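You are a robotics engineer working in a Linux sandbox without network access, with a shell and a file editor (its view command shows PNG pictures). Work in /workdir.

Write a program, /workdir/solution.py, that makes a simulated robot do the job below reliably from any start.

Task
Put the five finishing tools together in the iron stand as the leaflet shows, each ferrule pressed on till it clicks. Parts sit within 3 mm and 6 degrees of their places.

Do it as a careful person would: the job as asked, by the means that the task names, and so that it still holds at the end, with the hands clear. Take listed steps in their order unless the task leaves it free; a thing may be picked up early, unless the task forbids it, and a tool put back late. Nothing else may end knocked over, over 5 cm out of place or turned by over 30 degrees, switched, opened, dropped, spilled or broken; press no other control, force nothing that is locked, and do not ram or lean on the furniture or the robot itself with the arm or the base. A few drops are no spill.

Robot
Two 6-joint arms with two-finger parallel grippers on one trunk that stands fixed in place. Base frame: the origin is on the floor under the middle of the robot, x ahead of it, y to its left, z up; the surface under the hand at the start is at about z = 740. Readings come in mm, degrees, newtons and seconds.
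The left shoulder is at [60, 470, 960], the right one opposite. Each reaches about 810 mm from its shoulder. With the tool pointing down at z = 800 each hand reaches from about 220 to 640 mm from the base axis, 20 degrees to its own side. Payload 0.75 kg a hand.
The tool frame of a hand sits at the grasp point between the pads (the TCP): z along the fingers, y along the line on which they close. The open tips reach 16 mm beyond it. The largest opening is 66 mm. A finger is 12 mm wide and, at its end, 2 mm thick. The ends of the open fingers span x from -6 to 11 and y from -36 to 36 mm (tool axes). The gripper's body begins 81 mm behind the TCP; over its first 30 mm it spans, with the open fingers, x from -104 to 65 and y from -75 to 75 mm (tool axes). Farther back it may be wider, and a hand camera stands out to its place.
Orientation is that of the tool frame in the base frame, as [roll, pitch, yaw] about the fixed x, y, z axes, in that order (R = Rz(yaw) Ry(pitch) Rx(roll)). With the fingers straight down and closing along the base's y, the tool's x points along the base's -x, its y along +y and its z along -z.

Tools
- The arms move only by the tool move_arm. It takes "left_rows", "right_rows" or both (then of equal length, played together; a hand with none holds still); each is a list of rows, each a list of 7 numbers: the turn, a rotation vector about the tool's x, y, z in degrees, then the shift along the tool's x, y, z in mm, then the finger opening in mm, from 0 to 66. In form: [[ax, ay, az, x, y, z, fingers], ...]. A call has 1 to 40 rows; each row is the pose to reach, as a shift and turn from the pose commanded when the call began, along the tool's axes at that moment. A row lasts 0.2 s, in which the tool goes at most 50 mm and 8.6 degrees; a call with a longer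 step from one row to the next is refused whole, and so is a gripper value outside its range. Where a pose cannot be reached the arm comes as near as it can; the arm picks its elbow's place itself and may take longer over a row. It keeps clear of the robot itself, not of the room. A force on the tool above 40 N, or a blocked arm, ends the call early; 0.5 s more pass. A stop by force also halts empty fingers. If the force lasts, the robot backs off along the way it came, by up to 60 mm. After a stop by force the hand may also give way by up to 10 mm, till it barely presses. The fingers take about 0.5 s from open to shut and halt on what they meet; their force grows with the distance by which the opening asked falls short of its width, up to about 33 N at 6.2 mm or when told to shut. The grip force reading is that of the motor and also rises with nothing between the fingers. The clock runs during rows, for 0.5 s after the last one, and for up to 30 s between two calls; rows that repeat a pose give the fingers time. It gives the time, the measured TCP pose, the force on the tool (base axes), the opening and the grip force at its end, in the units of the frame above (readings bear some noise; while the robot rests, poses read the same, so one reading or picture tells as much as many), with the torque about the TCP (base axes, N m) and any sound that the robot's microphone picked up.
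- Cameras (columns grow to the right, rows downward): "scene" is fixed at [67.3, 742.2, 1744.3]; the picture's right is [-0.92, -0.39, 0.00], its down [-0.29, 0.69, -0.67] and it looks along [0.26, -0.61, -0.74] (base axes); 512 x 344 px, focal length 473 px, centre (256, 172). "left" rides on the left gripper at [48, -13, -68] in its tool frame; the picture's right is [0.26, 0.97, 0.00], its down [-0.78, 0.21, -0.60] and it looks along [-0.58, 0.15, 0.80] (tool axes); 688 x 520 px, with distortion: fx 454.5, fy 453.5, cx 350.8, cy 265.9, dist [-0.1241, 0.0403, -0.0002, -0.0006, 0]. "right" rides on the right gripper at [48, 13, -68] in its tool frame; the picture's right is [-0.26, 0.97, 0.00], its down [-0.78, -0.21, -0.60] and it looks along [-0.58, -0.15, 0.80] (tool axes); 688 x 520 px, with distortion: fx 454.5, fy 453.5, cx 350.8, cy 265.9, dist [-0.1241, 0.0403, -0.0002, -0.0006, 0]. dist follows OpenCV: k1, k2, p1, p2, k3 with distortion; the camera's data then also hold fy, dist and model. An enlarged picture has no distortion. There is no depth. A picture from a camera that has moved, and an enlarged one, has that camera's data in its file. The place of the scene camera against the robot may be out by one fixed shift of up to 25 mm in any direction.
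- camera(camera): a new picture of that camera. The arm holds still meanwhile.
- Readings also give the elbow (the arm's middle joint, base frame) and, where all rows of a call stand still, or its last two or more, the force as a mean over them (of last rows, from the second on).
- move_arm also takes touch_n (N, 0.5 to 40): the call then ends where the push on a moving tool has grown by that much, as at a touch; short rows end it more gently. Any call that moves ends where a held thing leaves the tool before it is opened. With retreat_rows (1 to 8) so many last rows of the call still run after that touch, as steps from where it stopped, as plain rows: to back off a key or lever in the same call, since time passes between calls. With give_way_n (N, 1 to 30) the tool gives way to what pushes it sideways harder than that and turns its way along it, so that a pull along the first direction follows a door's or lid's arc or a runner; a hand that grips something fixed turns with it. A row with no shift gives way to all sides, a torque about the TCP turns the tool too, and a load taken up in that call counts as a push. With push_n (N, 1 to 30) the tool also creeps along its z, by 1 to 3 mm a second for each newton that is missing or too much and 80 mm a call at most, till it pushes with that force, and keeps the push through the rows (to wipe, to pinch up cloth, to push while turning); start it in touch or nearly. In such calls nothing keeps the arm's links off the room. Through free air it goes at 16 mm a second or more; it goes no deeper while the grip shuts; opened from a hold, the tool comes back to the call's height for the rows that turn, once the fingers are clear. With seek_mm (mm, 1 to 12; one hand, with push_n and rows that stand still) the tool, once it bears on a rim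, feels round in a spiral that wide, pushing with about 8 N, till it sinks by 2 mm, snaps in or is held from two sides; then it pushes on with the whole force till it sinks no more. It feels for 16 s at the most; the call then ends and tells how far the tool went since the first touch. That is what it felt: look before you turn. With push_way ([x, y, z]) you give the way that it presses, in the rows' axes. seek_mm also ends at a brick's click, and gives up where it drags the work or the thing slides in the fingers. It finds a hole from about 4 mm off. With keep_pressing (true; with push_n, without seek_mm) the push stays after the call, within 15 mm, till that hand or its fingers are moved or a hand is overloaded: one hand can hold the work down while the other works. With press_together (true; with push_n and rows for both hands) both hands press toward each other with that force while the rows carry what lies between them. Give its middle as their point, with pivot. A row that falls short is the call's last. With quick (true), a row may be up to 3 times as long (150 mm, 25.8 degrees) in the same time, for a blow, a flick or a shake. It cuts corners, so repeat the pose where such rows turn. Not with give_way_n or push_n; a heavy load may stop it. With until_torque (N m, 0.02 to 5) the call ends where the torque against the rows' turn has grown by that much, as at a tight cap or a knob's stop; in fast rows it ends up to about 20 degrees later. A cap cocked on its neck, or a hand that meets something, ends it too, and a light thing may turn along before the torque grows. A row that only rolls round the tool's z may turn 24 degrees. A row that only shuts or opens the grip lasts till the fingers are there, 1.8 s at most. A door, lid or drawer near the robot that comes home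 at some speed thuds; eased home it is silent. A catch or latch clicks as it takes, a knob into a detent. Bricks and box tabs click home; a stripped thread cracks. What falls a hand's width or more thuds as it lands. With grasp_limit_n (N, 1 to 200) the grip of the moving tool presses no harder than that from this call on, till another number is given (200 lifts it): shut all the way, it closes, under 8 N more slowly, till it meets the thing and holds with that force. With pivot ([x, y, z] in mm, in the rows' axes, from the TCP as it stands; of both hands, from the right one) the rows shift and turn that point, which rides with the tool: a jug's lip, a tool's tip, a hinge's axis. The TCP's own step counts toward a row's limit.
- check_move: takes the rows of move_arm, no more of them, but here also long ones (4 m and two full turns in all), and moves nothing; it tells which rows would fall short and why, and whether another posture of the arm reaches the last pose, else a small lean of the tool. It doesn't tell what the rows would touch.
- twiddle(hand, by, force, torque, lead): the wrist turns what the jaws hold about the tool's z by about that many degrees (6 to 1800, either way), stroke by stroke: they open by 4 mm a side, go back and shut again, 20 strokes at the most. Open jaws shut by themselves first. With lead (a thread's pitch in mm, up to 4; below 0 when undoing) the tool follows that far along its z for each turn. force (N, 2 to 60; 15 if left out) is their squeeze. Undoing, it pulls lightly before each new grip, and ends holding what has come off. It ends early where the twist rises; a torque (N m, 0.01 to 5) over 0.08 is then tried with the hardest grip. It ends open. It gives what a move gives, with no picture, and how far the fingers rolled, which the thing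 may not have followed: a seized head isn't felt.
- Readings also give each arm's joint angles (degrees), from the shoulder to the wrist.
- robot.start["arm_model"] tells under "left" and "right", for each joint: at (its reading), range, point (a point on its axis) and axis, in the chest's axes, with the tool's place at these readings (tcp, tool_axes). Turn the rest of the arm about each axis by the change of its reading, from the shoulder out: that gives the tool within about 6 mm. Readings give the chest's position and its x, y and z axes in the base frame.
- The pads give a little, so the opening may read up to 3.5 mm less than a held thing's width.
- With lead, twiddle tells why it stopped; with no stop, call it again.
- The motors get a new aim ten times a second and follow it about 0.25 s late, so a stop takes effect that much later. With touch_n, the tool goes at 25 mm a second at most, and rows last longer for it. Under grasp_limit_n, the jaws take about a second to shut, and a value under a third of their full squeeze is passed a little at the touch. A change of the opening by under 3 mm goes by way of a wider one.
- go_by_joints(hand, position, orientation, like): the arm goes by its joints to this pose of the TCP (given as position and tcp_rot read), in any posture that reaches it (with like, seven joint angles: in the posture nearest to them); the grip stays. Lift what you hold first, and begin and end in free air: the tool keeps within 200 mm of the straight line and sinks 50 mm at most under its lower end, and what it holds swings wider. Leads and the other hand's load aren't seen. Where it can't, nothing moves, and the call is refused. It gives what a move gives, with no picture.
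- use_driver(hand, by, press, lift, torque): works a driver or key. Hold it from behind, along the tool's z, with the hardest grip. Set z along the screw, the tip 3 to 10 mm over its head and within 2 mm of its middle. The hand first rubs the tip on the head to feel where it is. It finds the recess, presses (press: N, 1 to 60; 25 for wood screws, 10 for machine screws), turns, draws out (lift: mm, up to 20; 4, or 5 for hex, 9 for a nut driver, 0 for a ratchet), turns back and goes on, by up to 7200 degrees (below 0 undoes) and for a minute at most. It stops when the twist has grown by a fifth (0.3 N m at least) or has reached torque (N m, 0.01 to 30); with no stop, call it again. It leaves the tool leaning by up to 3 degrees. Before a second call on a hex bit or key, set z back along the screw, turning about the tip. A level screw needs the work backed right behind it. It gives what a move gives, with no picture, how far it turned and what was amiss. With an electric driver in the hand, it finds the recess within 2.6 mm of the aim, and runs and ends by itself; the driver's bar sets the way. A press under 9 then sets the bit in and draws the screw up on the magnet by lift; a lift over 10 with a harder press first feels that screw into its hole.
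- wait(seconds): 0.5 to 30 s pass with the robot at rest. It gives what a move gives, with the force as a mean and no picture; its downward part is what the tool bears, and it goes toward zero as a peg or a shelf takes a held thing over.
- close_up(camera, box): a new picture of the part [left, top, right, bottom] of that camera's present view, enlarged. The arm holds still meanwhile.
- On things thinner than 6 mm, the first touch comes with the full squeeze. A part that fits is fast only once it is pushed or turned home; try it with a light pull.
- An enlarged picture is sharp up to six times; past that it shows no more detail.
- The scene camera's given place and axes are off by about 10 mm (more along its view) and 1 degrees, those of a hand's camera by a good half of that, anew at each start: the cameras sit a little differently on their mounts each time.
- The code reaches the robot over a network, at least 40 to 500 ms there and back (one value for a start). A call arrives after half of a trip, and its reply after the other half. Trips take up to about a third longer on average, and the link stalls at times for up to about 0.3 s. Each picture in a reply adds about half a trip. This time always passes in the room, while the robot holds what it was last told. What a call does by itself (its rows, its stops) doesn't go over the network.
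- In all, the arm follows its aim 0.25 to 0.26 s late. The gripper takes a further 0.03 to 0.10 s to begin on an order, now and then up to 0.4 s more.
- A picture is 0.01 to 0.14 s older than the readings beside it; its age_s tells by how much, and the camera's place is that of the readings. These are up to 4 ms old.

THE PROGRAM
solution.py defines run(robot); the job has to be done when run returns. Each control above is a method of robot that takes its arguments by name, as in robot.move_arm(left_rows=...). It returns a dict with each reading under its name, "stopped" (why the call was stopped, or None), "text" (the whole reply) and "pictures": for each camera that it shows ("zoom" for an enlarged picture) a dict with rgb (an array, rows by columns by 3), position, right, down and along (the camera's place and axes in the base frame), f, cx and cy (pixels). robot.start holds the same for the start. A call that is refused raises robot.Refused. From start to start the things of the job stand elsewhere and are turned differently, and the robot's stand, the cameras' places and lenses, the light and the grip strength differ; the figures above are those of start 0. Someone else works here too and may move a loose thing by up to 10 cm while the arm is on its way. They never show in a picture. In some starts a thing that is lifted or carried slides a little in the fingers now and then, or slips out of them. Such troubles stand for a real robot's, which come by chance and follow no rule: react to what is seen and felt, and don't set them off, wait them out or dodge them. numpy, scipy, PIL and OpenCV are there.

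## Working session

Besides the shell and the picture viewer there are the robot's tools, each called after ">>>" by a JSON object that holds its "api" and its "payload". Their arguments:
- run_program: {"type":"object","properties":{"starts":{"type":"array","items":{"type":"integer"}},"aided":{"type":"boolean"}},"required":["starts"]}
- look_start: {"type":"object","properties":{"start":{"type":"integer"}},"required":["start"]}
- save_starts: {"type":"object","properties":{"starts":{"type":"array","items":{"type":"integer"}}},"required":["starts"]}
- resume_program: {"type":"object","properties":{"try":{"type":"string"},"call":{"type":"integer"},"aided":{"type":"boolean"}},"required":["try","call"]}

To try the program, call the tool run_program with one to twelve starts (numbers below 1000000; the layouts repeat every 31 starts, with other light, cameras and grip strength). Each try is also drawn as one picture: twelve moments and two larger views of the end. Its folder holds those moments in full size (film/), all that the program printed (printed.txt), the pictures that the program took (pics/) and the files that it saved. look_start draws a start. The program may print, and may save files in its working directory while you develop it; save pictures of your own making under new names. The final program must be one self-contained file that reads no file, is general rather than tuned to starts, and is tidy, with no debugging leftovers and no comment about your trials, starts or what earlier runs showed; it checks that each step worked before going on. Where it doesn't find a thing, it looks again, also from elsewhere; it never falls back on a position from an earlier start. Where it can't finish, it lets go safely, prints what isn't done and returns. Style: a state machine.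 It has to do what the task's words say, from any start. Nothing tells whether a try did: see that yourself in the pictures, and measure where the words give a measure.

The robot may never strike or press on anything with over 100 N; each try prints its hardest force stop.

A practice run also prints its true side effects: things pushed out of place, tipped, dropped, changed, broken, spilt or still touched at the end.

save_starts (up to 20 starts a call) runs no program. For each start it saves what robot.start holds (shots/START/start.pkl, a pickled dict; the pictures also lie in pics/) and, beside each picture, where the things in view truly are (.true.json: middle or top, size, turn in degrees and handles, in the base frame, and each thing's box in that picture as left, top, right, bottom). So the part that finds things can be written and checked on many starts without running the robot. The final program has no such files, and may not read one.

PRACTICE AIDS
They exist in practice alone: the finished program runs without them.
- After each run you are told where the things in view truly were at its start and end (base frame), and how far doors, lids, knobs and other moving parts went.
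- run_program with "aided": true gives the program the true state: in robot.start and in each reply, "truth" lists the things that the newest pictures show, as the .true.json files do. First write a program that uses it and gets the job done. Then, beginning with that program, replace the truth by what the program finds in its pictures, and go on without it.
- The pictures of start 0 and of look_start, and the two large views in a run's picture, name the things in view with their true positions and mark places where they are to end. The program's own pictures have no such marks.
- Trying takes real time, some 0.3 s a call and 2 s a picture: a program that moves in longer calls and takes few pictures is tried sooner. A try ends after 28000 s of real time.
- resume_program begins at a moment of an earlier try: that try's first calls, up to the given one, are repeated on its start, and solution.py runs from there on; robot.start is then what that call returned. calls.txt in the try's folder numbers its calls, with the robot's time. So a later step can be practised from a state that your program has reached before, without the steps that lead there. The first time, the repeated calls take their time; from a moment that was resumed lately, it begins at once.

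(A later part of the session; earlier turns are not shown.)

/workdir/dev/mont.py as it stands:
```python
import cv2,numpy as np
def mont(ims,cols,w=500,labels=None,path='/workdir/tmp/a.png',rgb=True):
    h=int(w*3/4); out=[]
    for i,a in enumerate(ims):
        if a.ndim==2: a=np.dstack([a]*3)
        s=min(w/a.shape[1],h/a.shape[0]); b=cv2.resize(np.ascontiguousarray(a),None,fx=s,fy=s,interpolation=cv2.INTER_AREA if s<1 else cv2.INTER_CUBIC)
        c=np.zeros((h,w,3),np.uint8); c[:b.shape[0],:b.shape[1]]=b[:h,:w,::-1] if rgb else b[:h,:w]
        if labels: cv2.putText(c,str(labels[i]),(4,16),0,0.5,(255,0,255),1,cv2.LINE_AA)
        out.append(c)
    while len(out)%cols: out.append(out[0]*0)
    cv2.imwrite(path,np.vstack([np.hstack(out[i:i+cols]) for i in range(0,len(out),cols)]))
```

>>> {"api": "run_program", "payload": {"starts": [0]}}

```text
start 0: the program ran to its end; ended at 189 s after 212 calls; force stops 0; side effects: none; picture: runs/016_start0/film.png
truly, at the start (base frame, mm): iron tool stand middle [510.0, 30.0, 757.0], turned -90.0 degrees; red handle middle [580.0, 164.0, 785.0], turned -111.0 degrees; star head middle [327.0, -52.0, 749.0], turned -35.0 degrees; yellow handle middle [334.0, -1.0, 785.0], turned -89.0 degrees; ring head middle [419.0, 197.0, 748.0], turned 107.0 degrees; green handle middle [312.0, 218.0, 785.0], turned -180.0 degrees; bar head middle [287.0, -138.0, 746.0], turned 52.0 degrees; blue handle middle [572.0, 49.0, 785.0], turned 55.0 degrees; cross head middle [377.0, 131.0, 748.0], turned -113.0 degrees; white handle middle [420.0, 28.0, 785.0], turned 95.0 degrees; triangle head middle [342.0, -215.0, 750.0], turned 169.0 degrees; ferrule middle [398.0, 68.0, 747.0], turned 90.0 degrees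; ferrule middle [570.0, 117.0, 747.0], turned -118.0 degrees; ferrule middle [547.0, 274.0, 747.0], turned 27.0 degrees; ferrule middle [369.0, 219.0, 747.0], turned -4.0 degrees; ferrule middle [415.0, -51.0, 747.0], turned -62.0 degrees
truly, at the end (base frame, mm): iron tool stand middle [510.0, 30.0, 757.0], turned -90.0 degrees; red handle middle [580.0, 164.0, 785.0], turned -111.0 degrees; star head middle [327.0, -52.0, 749.0], turned -35.0 degrees; yellow handle middle [334.0, -1.0, 785.0], turned -89.0 degrees; ring head middle [419.0, 197.0, 748.0], turned 107.0 degrees; green handle middle [312.0, 218.0, 785.0], turned -180.0 degrees; bar head middle [287.0, -138.0, 746.0], turned 52.0 degrees; blue handle middle [572.0, 49.0, 785.0], turned 55.0 degrees; cross head middle [377.0, 131.0, 748.0], turned -113.0 degrees; white handle middle [420.0, 28.0, 785.0], turned 95.0 degrees; triangle head middle [342.0, -215.0, 750.0], turned 169.0 degrees; ferrule middle [398.0, 68.0, 747.0], turned 90.0 degrees; ferrule middle [570.0, 117.0, 747.0], turned -118.0 degrees; ferrule middle [547.0, 274.0, 747.0], turned 27.0 degrees; ferrule middle [369.0, 219.0, 747.0], turned -4.0 degrees; ferrule middle [415.0, -51.0, 747.0], turned -62.0 degrees
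.58 -2.61] [ 0.02  0.28 -0.03  0.19 -0.01  0.00]
[ 2.25  0.25] drop [ 0.99  1.09 -0.08] [-0.01  0.06  0.03  0.09 -0.50  0.11]
[ 1.12  1.60  1.96  0.91  1.60  0.72  0.21  1.16  0.63  0.65  1.01  0.43  0.97  1.12  0.78] drop [ 0.39  1.10 -1.42] [ 0.00  0.15  0.06  0.20 -0.41 -0.00]
[ 0.47  0.55  0.69  0.80  0.92  0.57  1.49  0.47  0.59  0.66  0.55  0.55  0.55  1.49  0.24] drop [-0.08  0.51 -1.01] [ 0.02 -0.03  0.30  0.10 -0.49 -0.01]
[ 0.44  1.08  0.80  1.22  0.78  0.92  0.53  0.14  0.08  1.40  0.89  0.31  0.46  0.46  0.37] drop [ 0.09  0.49 -1.10] [ 0.00 -0.01  0.29  0.10 -0.51 -0.01]
trim [-0.01 -0.11 -0.10 -0.05 -0.06 -0.06]
[48.28 36.80 68.16 -0.39 29.87 -0.08]
[ 0.46  0.19] drop [-0.44  0.16 -3.40] [ 0.03  0.30 -0.02  0.09  0.04 -0.01]
[ 0.93  0.13] drop [-0.18 -0.27 -3.51] [-0.00  0.28  0.02 -0.01  0.03 -0.01]
[ 0.93  0.54  0.97  1.53  0.81  1.12  0.47  0.38  0.48  0.53  0.46  0.36  0.36  0.36  0.35] drop [-0.30  0.48 -3.10] [ 0.03  0.30 -0.01  0.12 -0.11  0.01]
[ 2.35  0.62  0.79  0.68  0.78  0.91  1.46  0.88  1.21  1.13  1.31  1.18  1.14  0.48  0.51] drop [-0.17 -0.38 -2.12] [ 0.00  0.16  0.01 -0.08  0.12  0.01]
[ 3.57  0.62  0.35  0.25] drop [ 0.31 -0.39 -3.60] [-0.02  0.31  0.03 -0.19 -0.08  0.11]
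trim [-0.02 -0.11 -0.11  0.21 -0.15 -0.25]
[ 33.88  28.29 108.51 -44.19 -44.51  29.41]
[ 0.59  0.12  0.73  0.29] drop [-0.12 -0.12 -4.09] [-0.00  0.42 -0.01 -0.01  0.01  0.09]
[ 0.63  0.91  0.57  0.81  0.80  1.31  0.99  0.77  0.77  0.77  1.48  0.76  0.71  1.07  0.68] drop [-0.43  0.27 -3.26] [ 0.01  0.47 -0.01  0.11 -0.39 -0.30]
[ 0.59  0.16] drop [-0.27 -0.07 -2.79] [ 0.01  0.30  0.04  0.09 -0.11 -0.01]
[ 2.62  0.89  0.43  0.72  1.65  0.61  0.40  0.26] drop [-0.38 -0.09 -3.99] [-0.00  0.42  0.03  0.00 -0.10 -0.10]
[ 1.29  1.67  0.29] drop [ 0.00 -0.08 -0.70] [-0.01  0.10  0.02  0.09 -0.11 -0.10]
trim [-0.02  0.02 -0.08  0.35 -0.26 -0.20]
[38.51 17.21 89.10 -0.30 73.79 -0.00]
[ 1.82  1.60  1.46  0.82  0.81  0.84  0.84  1.11  1.31  0.62  0.60  1.11  0.76  0.54  0.64] drop [ 0.59  0.37 -1.60] [ 0.03  0.22 -0.02 -0.09 -0.20  0.01]
[ 0.71  1.86  0.68  0.79  0.49  0.43  0.42  0.35] drop [-0.61 -0.29 -1.21] [ 0.07  0.17 -0.02 -0.11  0.19  0.00]
[ 1.05  1.04  0.40  1.11  0.45  1.21  0.19] drop [-0.40 -0.23 -1.27] [ 0.04  0.16  0.01 -0.06  0.09  0.01]
[ 1.17  0.71  0.50  0.34] drop [-0.10 -0.10 -2.11] [-0.00  0.28 -0.01 -0.00  0.01 -0.00]
[ 1.00  1.12  0.30] drop [-1.28  0.40 -1.82] [ 0.01  0.25 -0.02  0.31  0.20  0.00]
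trim [-0.03  0.04 -0.01 -0.09 -0.26  0.03]
```

```bash
cd /workdir; cat runs/016_start0/printed.txt | sed 's/  */ /g'
```

```text
[40.09 30.56 68.78 0.02 58.50 -0.18]
[ 2.12 0.65 0.84 1.55 0.64 0.09] drop [-0.41 0.58 -2.61] [ 0.02 0.28 -0.03 0.19 -0.01 0.00]
[ 2.25 0.25] drop [ 0.99 1.09 -0.08] [-0.01 0.06 0.03 0.09 -0.50 0.11]
[ 1.12 1.60 1.96 0.91 1.60 0.72 0.21 1.16 0.63 0.65 1.01 0.43 0.97 1.12 0.78] drop [ 0.39 1.10 -1.42] [ 0.00 0.15 0.06 0.20 -0.41 -0.00]
[ 0.47 0.55 0.69 0.80 0.92 0.57 1.49 0.47 0.59 0.66 0.55 0.55 0.55 1.49 0.24] drop [-0.08 0.51 -1.01] [ 0.02 -0.03 0.30 0.10 -0.49 -0.01]
[ 0.44 1.08 0.80 1.22 0.78 0.92 0.53 0.14 0.08 1.40 0.89 0.31 0.46 0.46 0.37] drop [ 0.09 0.49 -1.10] [ 0.00 -0.01 0.29 0.10 -0.51 -0.01]
trim [-0.01 -0.11 -0.10 -0.05 -0.06 -0.06]
[48.28 36.80 68.16 -0.39 29.87 -0.08]
[ 0.46 0.19] drop [-0.44 0.16 -3.40] [ 0.03 0.30 -0.02 0.09 0.04 -0.01]
[ 0.93 0.13] drop [-0.18 -0.27 -3.51] [-0.00 0.28 0.02 -0.01 0.03 -0.01]
[ 0.93 0.54 0.97 1.53 0.81 1.12 0.47 0.38 0.48 0.53 0.46 0.36 0.36 0.36 0.35] drop [-0.30 0.48 -3.10] [ 0.03 0.30 -0.01 0.12 -0.11 0.01]
[ 2.35 0.62 0.79 0.68 0.78 0.91 1.46 0.88 1.21 1.13 1.31 1.18 1.14 0.48 0.51] drop [-0.17 -0.38 -2.12] [ 0.00 0.16 0.01 -0.08 0.12 0.01]
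[ 3.57 0.62 0.35 0.25] drop [ 0.31 -0.39 -3.60] [-0.02 0.31 0.03 -0.19 -0.08 0.11]
trim [-0.02 -0.11 -0.11 0.21 -0.15 -0.25]
[ 33.88 28.29 108.51 -44.19 -44.51 29.41]
[ 0.59 0.12 0.73 0.29] drop [-0.12 -0.12 -4.09] [-0.00 0.42 -0.01 -0.01 0.01 0.09]
[ 0.63 0.91 0.57 0.81 0.80 1.31 0.99 0.77 0.77 0.77 1.48 0.76 0.71 1.07 0.68] drop [-0.43 0.27 -3.26] [ 0.01 0.47 -0.01 0.11 -0.39 -0.30]
[ 0.59 0.16] drop [-0.27 -0.07 -2.79] [ 0.01 0.30 0.04 0.09 -0.11 -0.01]
[ 2.62 0.89 0.43 0.72 1.65 0.61 0.40 0.26] drop [-0.38 -0.09 -3.99] [-0.00 0.42 0.03 0.00 -0.10 -0.10]
[ 1.29 1.67 0.29] drop [ 0.00 -0.08 -0.70] [-0.01 0.10 0.02 0.09 -0.11 -0.10]
trim [-0.02 0.02 -0.08 0.35 -0.26 -0.20]
[38.51 17.21 89.10 -0.30 73.79 -0.00]
[ 1.82 1.60 1.46 0.82 0.81 0.84 0.84 1.11 1.31 0.62 0.60 1.11 0.76 0.54 0.64] drop [ 0.59 0.37 -1.60] [ 0.03 0.22 -0.02 -0.09 -0.20 0.01]
[ 0.71 1.86 0.68 0.79 0.49 0.43 0.42 0.35] drop [-0.61 -0.29 -1.21] [ 0.07 0.17 -0.02 -0.11 0.19 0.00]
[ 1.05 1.04 0.40 1.11 0.45 1.21 0.19] drop [-0.40 -0.23 -1.27] [ 0.04 0.16 0.01 -0.06 0.09 0.01]
[ 1.17 0.71 0.50 0.34] drop [-0.10 -0.10 -2.11] [-0.00 0.28 -0.01 -0.00 0.01 -0.00]
[ 1.00 1.12 0.30] drop [-1.28 0.40 -1.82] [ 0.01 0.25 -0.02 0.31 0.20 0.00]
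trim [-0.03 0.04 -0.01 -0.09 -0.26 0.03]
```

```bash
cd /workdir
python3 - <<'E'
import sys; sys.path.insert(0,'dev')
from mont import *; import pickle
ims=[];lab=[]
for s in range(1,21):
    st=pickle.load(open(f'shots/{s}/start.pkl','rb')); h='left' if s%2 else 'right'
    ims.append(st['pictures'][h]['rgb']); lab.append(s)
mont(ims,5,w=380,labels=lab)
E
```

```text
(no output)
```

View /workdir/tmp/a.png

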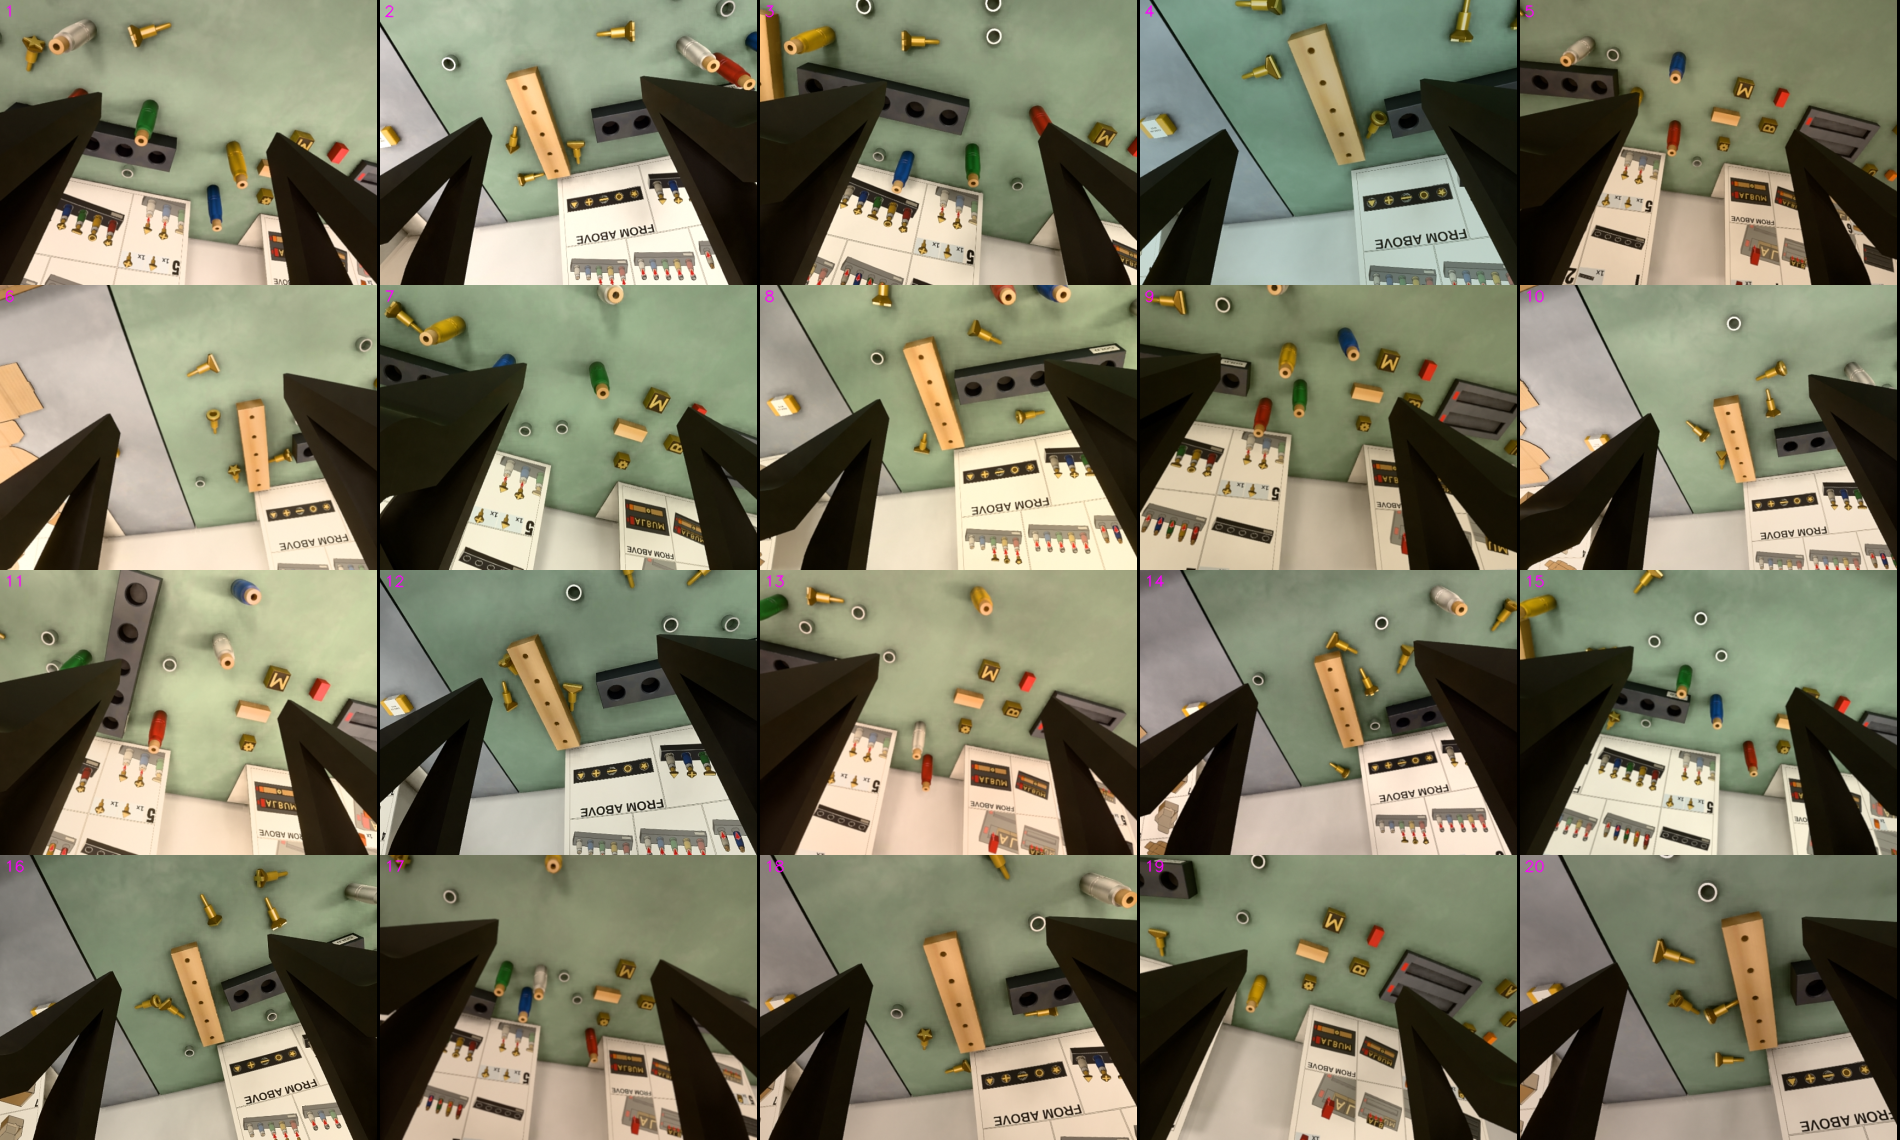

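```bash
cd /workdir; ls; ls src dev runs; wc -l src/* dev/*.py
```

```text
dev
pics
runs
shots
solution.py
src
start0
tmp
dev:
__pycache__
ba.py
base.py
cal0.py
exp.py
kin0.py
layouts.pkl
lib.py
mont.py
shapes_p.py
stats.py

runs:
003_start0
004_start2
005_start0
006_start0
006_start18
006_start7
007_start0
008_start0
009_start0
009_start2
010_start0
011_start0
012_start0
013_start0
014_start0
015_start0
016_start0

src:
a_math.py
b_shape.py
c_view.py
d_arm.py
  105 src/a_math.py
   78 src/b_shape.py
   81 src/c_view.py
  149 src/d_arm.py
   95 dev/ba.py
   73 dev/base.py
   25 dev/cal0.py
   41 dev/exp.py
   22 dev/kin0.py
    8 dev/lib.py
   11 dev/mont.py
   64 dev/shapes_p.py
   36 dev/stats.py
  788 total
```

```bash
cd /workdir; cat src/a_math.py src/b_shape.py src/c_view.py
```

```text
import itertools

import cv2
import numpy as np
from scipy.spatial import ConvexHull
from scipy.spatial.transform import Rotation

DEG = np.pi / 180
UP = np.array([0.0, 0.0, 1.0])
TABLE = 740.0


# ---------------------------------------------------------------------------------------------------------------------
# Rigid motions (4 x 4 matrices, mm and radians)
# ---------------------------------------------------------------------------------------------------------------------

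def rot(vector):
    return cv2.Rodrigues(np.asarray(vector, float).reshape(3))[0]


def rotvec(R):
    angle = np.arccos(np.clip((np.trace(R) - 1) / 2, -1, 1))
    if angle > 3.0:
        return cv2.Rodrigues(np.ascontiguousarray(R))[0].ravel()
    return np.array([R[2, 1] - R[1, 2], R[0, 2] - R[2, 0], R[1, 0] - R[0, 1]]) / (2 * np.sinc(angle / np.pi))


def rx(a):
    c, s = np.cos(a), np.sin(a)
    return np.array([[1, 0, 0], [0, c, -s], [0, s, c]])


def ry(a):
    c, s = np.cos(a), np.sin(a)
    return np.array([[c, 0, s], [0, 1, 0], [-s, 0, c]])


def rz(a):
    c, s = np.cos(a), np.sin(a)
    return np.array([[c, -s, 0], [s, c, 0], [0, 0, 1]])


def pose(R=None, p=(0, 0, 0)):
    T = np.eye(4)
    if R is not None:
        T[:3, :3] = R
    T[:3, 3] = p
    return T


def spin(axis, angle, origin=(0, 0, 0)):
    """Poses at an origin, turned about the x, y or z axis (0, 1, 2) by any array of angles."""
    i, j = (axis + 1) % 3, (axis + 2) % 3
    T = np.zeros((*np.shape(angle), 4, 4)) + pose(None, origin)
    T[..., i, i] = T[..., j, j] = np.cos(angle)
    T[..., j, i] = np.sin(angle)
    T[..., i, j] = -T[..., j, i]
    return T


def inv(T):
    return np.linalg.inv(T)


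def apply(T, points):
    """One point or a list of points, moved by one pose or by each of many."""
    points = np.asarray(points, float)
    origin = T[..., :3, 3] if points.ndim == 1 else T[..., None, :3, 3]
    return points @ np.swapaxes(T[..., :3, :3], -1, -2) + origin


def shifted(T, shift):
    return pose(None, shift) @ T


def nudged(T, step):
    """T shifted by step[:3] and turned about its own origin by step[3:], both in the axes of its parent."""
    return pose(rot(step[3:]) @ T[:3, :3], T[:3, 3] + step[:3])


def gap(A, B):
    """The step that nudges A onto B."""
    return np.r_[B[:3, 3] - A[:3, 3], rotvec(B[:3, :3] @ A[:3, :3].T)]


def norm(v):
    return np.linalg.norm(v, axis=-1)


def unit(v):
    return v / np.maximum(norm(v), 1e-12)[..., None]


def wrap(angle, period=2 * np.pi):
    return (angle + period / 2) % period - period / 2


def heading(v):
    return np.arctan2(v[1], v[0])


def turn_onto(a, b):
    """The least rotation that takes direction a to direction b."""
    axis = np.cross(a, b)
    return rot(unit(axis) * np.arctan2(norm(axis), a @ b))
# ---------------------------------------------------------------------------------------------------------------------
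# Shapes: the edges that a camera sees, and convex hulls that hide things and bump into things
# ---------------------------------------------------------------------------------------------------------------------

def circle(radius, count=32):
    a = np.arange(count) * 2 * np.pi / count
    return radius * np.c_[np.cos(a), np.sin(a)]


def rectangle(length, width):
    return np.array([[1, -1], [1, 1], [-1, 1], [-1, -1]]) * [length / 2, width / 2]


def level(outline, z):
    return np.c_[outline, np.full(len(outline), float(z))]


def hull_planes(points):
    planes = ConvexHull(points).equations
    return planes[np.unique(np.round(planes, 4), axis=0, return_index=True)[1]]


class Shape:
    def __init__(self):
        self.edges = np.zeros((0, 13))      # start, end, the normals of the two faces, 1 for a crease that shows
        self.hulls = []
        self.corners = np.zeros((0, 3))

    def add_edges(self, start, end, face1, face2, crease):
        rows = np.c_[start, end, face1, face2, np.broadcast_to(crease, len(start))]
        for row in rows[norm(end - start) > 1e-6]:
            cuts = np.linspace(row[:3], row[3:6], int(norm(row[3:6] - row[:3]) / 12) + 2)
            self.edges = np.r_[self.edges, np.c_[cuts[:-1], cuts[1:], np.tile(row[6:], (len(cuts) - 1, 1))]]

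    def loft(self, rings, creases=(), caps=(-1, 1), upright_creases=False):
        """A skin through rings of equally many points; caps gives the facing of its two flat ends."""
        rings = np.array(rings)
        ahead = np.roll(rings, -1, 1)
        faces = unit(np.cross(ahead[1:] - rings[:-1], rings[1:] - ahead[:-1]))
        ends = [np.tile(UP * c, (rings.shape[1], 1)) for c in caps]
        bands = [ends[0], *faces, ends[1]]
        for i, ring in enumerate(rings):
            self.add_edges(ring, ahead[i], bands[i], bands[i + 1], i in creases)
        for i, face in enumerate(faces):
            self.add_edges(rings[i], rings[i + 1], face, np.roll(face, 1, 0), upright_creases)
        return self

    def turned(self, profile, creases=(), caps=(-1, 1), centre=(0, 0)):
        return self.loft([level(circle(r) + centre, z) for r, z in profile], creases, caps)

    def solid(self, *rings):
        points = np.concatenate(rings)
        self.hulls.append(hull_planes(points))
        self.corners = np.r_[self.corners, points]
        self.middle = (self.corners.min(0) + self.corners.max(0)) / 2
        self.radius = norm(self.corners - self.middle).max()
        return self

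    def turned_solid(self, profile):
        return self.solid(*[level(circle(r, 16), z) for r, z in profile])

    def hides(self, eye, points, grow):
        """Which of the points (shape frame) lie behind or inside the shape, grown by so many mm."""
        hidden = np.zeros(len(points), bool)
        rays = points - eye
        nearest = eye + rays * np.clip(rays @ (self.middle - eye) / (rays ** 2).sum(1), 0, 1)[:, None]
        near = np.flatnonzero(norm(nearest - self.middle) < self.radius + abs(grow))
        for planes in self.hulls if len(near) else ():
            rate = rays[near] @ planes[:, :3].T
            cross = (grow - planes[:, :3] @ eye - planes[:, 3]) / np.where(abs(rate) < 1e-9, 1e-9, rate)
            enter = np.where(rate < 0, cross, 0).max(1)
            leave = np.where(rate >= 0, cross, 1).min(1)
            hidden[near] |= (enter < leave) & (enter < 1) & (leave > 0)
        return hidden

    def distance(self, points):
        """A lower bound of the distance of points (shape frame) from the shape; negative inside."""
        return np.min([(points @ planes[:, :3].T + planes[:, 3]).max(-1) for planes in self.hulls], axis=0)
# ---------------------------------------------------------------------------------------------------------------------
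# Pictures
# ---------------------------------------------------------------------------------------------------------------------

def sample(image, pixels):
    """The image's values at an array of (column, row) positions."""
    flat = np.ascontiguousarray(pixels, np.float32).reshape(-1, 2)
    count = len(flat)
    grid = np.r_[flat, np.zeros((-count % 256, 2), np.float32)].reshape(-1, 256, 2)
    values = cv2.remap(image, grid, None, cv2.INTER_LINEAR, borderMode=cv2.BORDER_REPLICATE)
    return values.reshape(-1, *image.shape[2:])[:count].reshape(*pixels.shape[:-1], *image.shape[2:])


class Picture:
    """An image with its lens. The camera's frame has x to the right, y down and z along the view."""

    def __init__(self, data):
        self.rgb = np.ascontiguousarray(data["rgb"])
        self.size = np.array(self.rgb.shape[1::-1])
        self.focal = np.array([data["f"], data.get("fy", data["f"])])
        self.centre = np.array([data["cx"], data["cy"]]) - 0.5
        self.dist = np.array(data.get("dist", np.zeros(5)), float)
        u, _, v = np.linalg.svd(np.c_[data["right"], data["down"], data["along"]])
        self.given = pose(u @ v, data["position"])
        self.tone = np.sqrt(cv2.GaussianBlur(self.rgb.astype(np.float32), (0, 0), 0.7) + 6) * 16

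    def project(self, points):
        flat = points[..., :2] / np.maximum(points[..., 2:], 1.0)
        x, y = flat[..., 0], flat[..., 1]
        k1, k2, p1, p2, _ = self.dist
        r2 = x * x + y * y
        gain = 1 + k1 * r2 + k2 * r2 * r2
        bent = np.stack([x * gain + 2 * p1 * x * y + p2 * (r2 + 2 * x * x),
                         y * gain + 2 * p2 * x * y + p1 * (r2 + 2 * y * y)], -1)
        return bent * self.focal + self.centre

    def rays(self, pixels):
        pixels = np.asarray(pixels, float)
        rays = np.concatenate([(pixels - self.centre) / self.focal, np.ones((*pixels.shape[:-1], 1))], -1)
        for _ in range(6):
            rays[..., :2] += (pixels - self.project(rays)) / self.focal
        return unit(rays)

    def inside(self, pixels, border=3):
        return ((pixels > border) & (pixels < self.size - 1 - border)).all(-1)

    def outline(self, shape, T, spacing):
        """Points on the edges that show of a shape at pose T (camera frame): (shape frame), pixels, pixel normals."""
        eye = inv(T)[:3, 3]
        e = shape.edges
        facing1, facing2 = (((eye - e[:, :3]) * e[:, k:k + 3]).sum(1) > 0 for k in (6, 9))
        e = e[(facing1 != facing2) | (facing1 & (e[:, 12] > 0))]
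        a, b = apply(T, e[:, :3]), apply(T, e[:, 3:6])
        ua, ub = self.project(a), self.project(b)
        length = norm(ub - ua) * (np.minimum(a[:, 2], b[:, 2]) > 15) * (self.inside(ua, -60) | self.inside(ub, -60))
        ends = np.cumsum(length)
        marks = np.arange(spacing / 2, ends[-1] if len(e) else 0, spacing)
        i = np.searchsorted(ends, marks)
        points = e[i, 3:6] + ((ends[i] - marks) / length[i])[:, None] * (e[i, :3] - e[i, 3:6])
        pixels = self.project(apply(T, points))
        normals = unit(ub[i] - ua[i])[:, ::-1] * [1, -1]
        outward = self.project(apply(T, points + 0.2 * (e[i, 6:9] + e[i, 9:12]))) - pixels
        normals *= np.where((outward * normals).sum(1) < 0, -1, 1)[:, None]
        keep = self.inside(pixels) & ~shape.hides(eye, points, -0.25)
        return points[keep], pixels[keep], normals[keep]

    def edge_profile(self, pixels, normals, reach):
        """How strongly the colour changes at each whole step from -reach to reach along the normals."""
        steps = np.arange(-reach - 1, reach + 2)[None, :, None] * normals[:, None]
        along = normals[:, None, ::-1] * [1, -1]
        line = sum(sample(self.tone, pixels[:, None] + steps + k * along) for k in (-1.2, 0, 1.2)) / 3
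        return norm(line[:, 2:] - line[:, :-2]) / 2

    def edge_candidates(self, pixels, normals, reach, count=4):
        """The strongest edges near each pixel: their offsets along the normal, and their strengths."""
        s = self.edge_profile(pixels, normals, reach)
        left, mid, right = s[:, :-2], s[:, 1:-1], s[:, 2:]
        peaks = np.where((mid > left) & (mid >= right), mid, 0)
        offsets = np.arange(1 - reach, reach) + 0.5 * (right - left) / np.maximum(2 * mid - left - right, 1e-3)
        best = np.argsort(-peaks, 1)[:, :count]
        return np.take_along_axis(offsets, best, 1), np.take_along_axis(peaks, best, 1)
```

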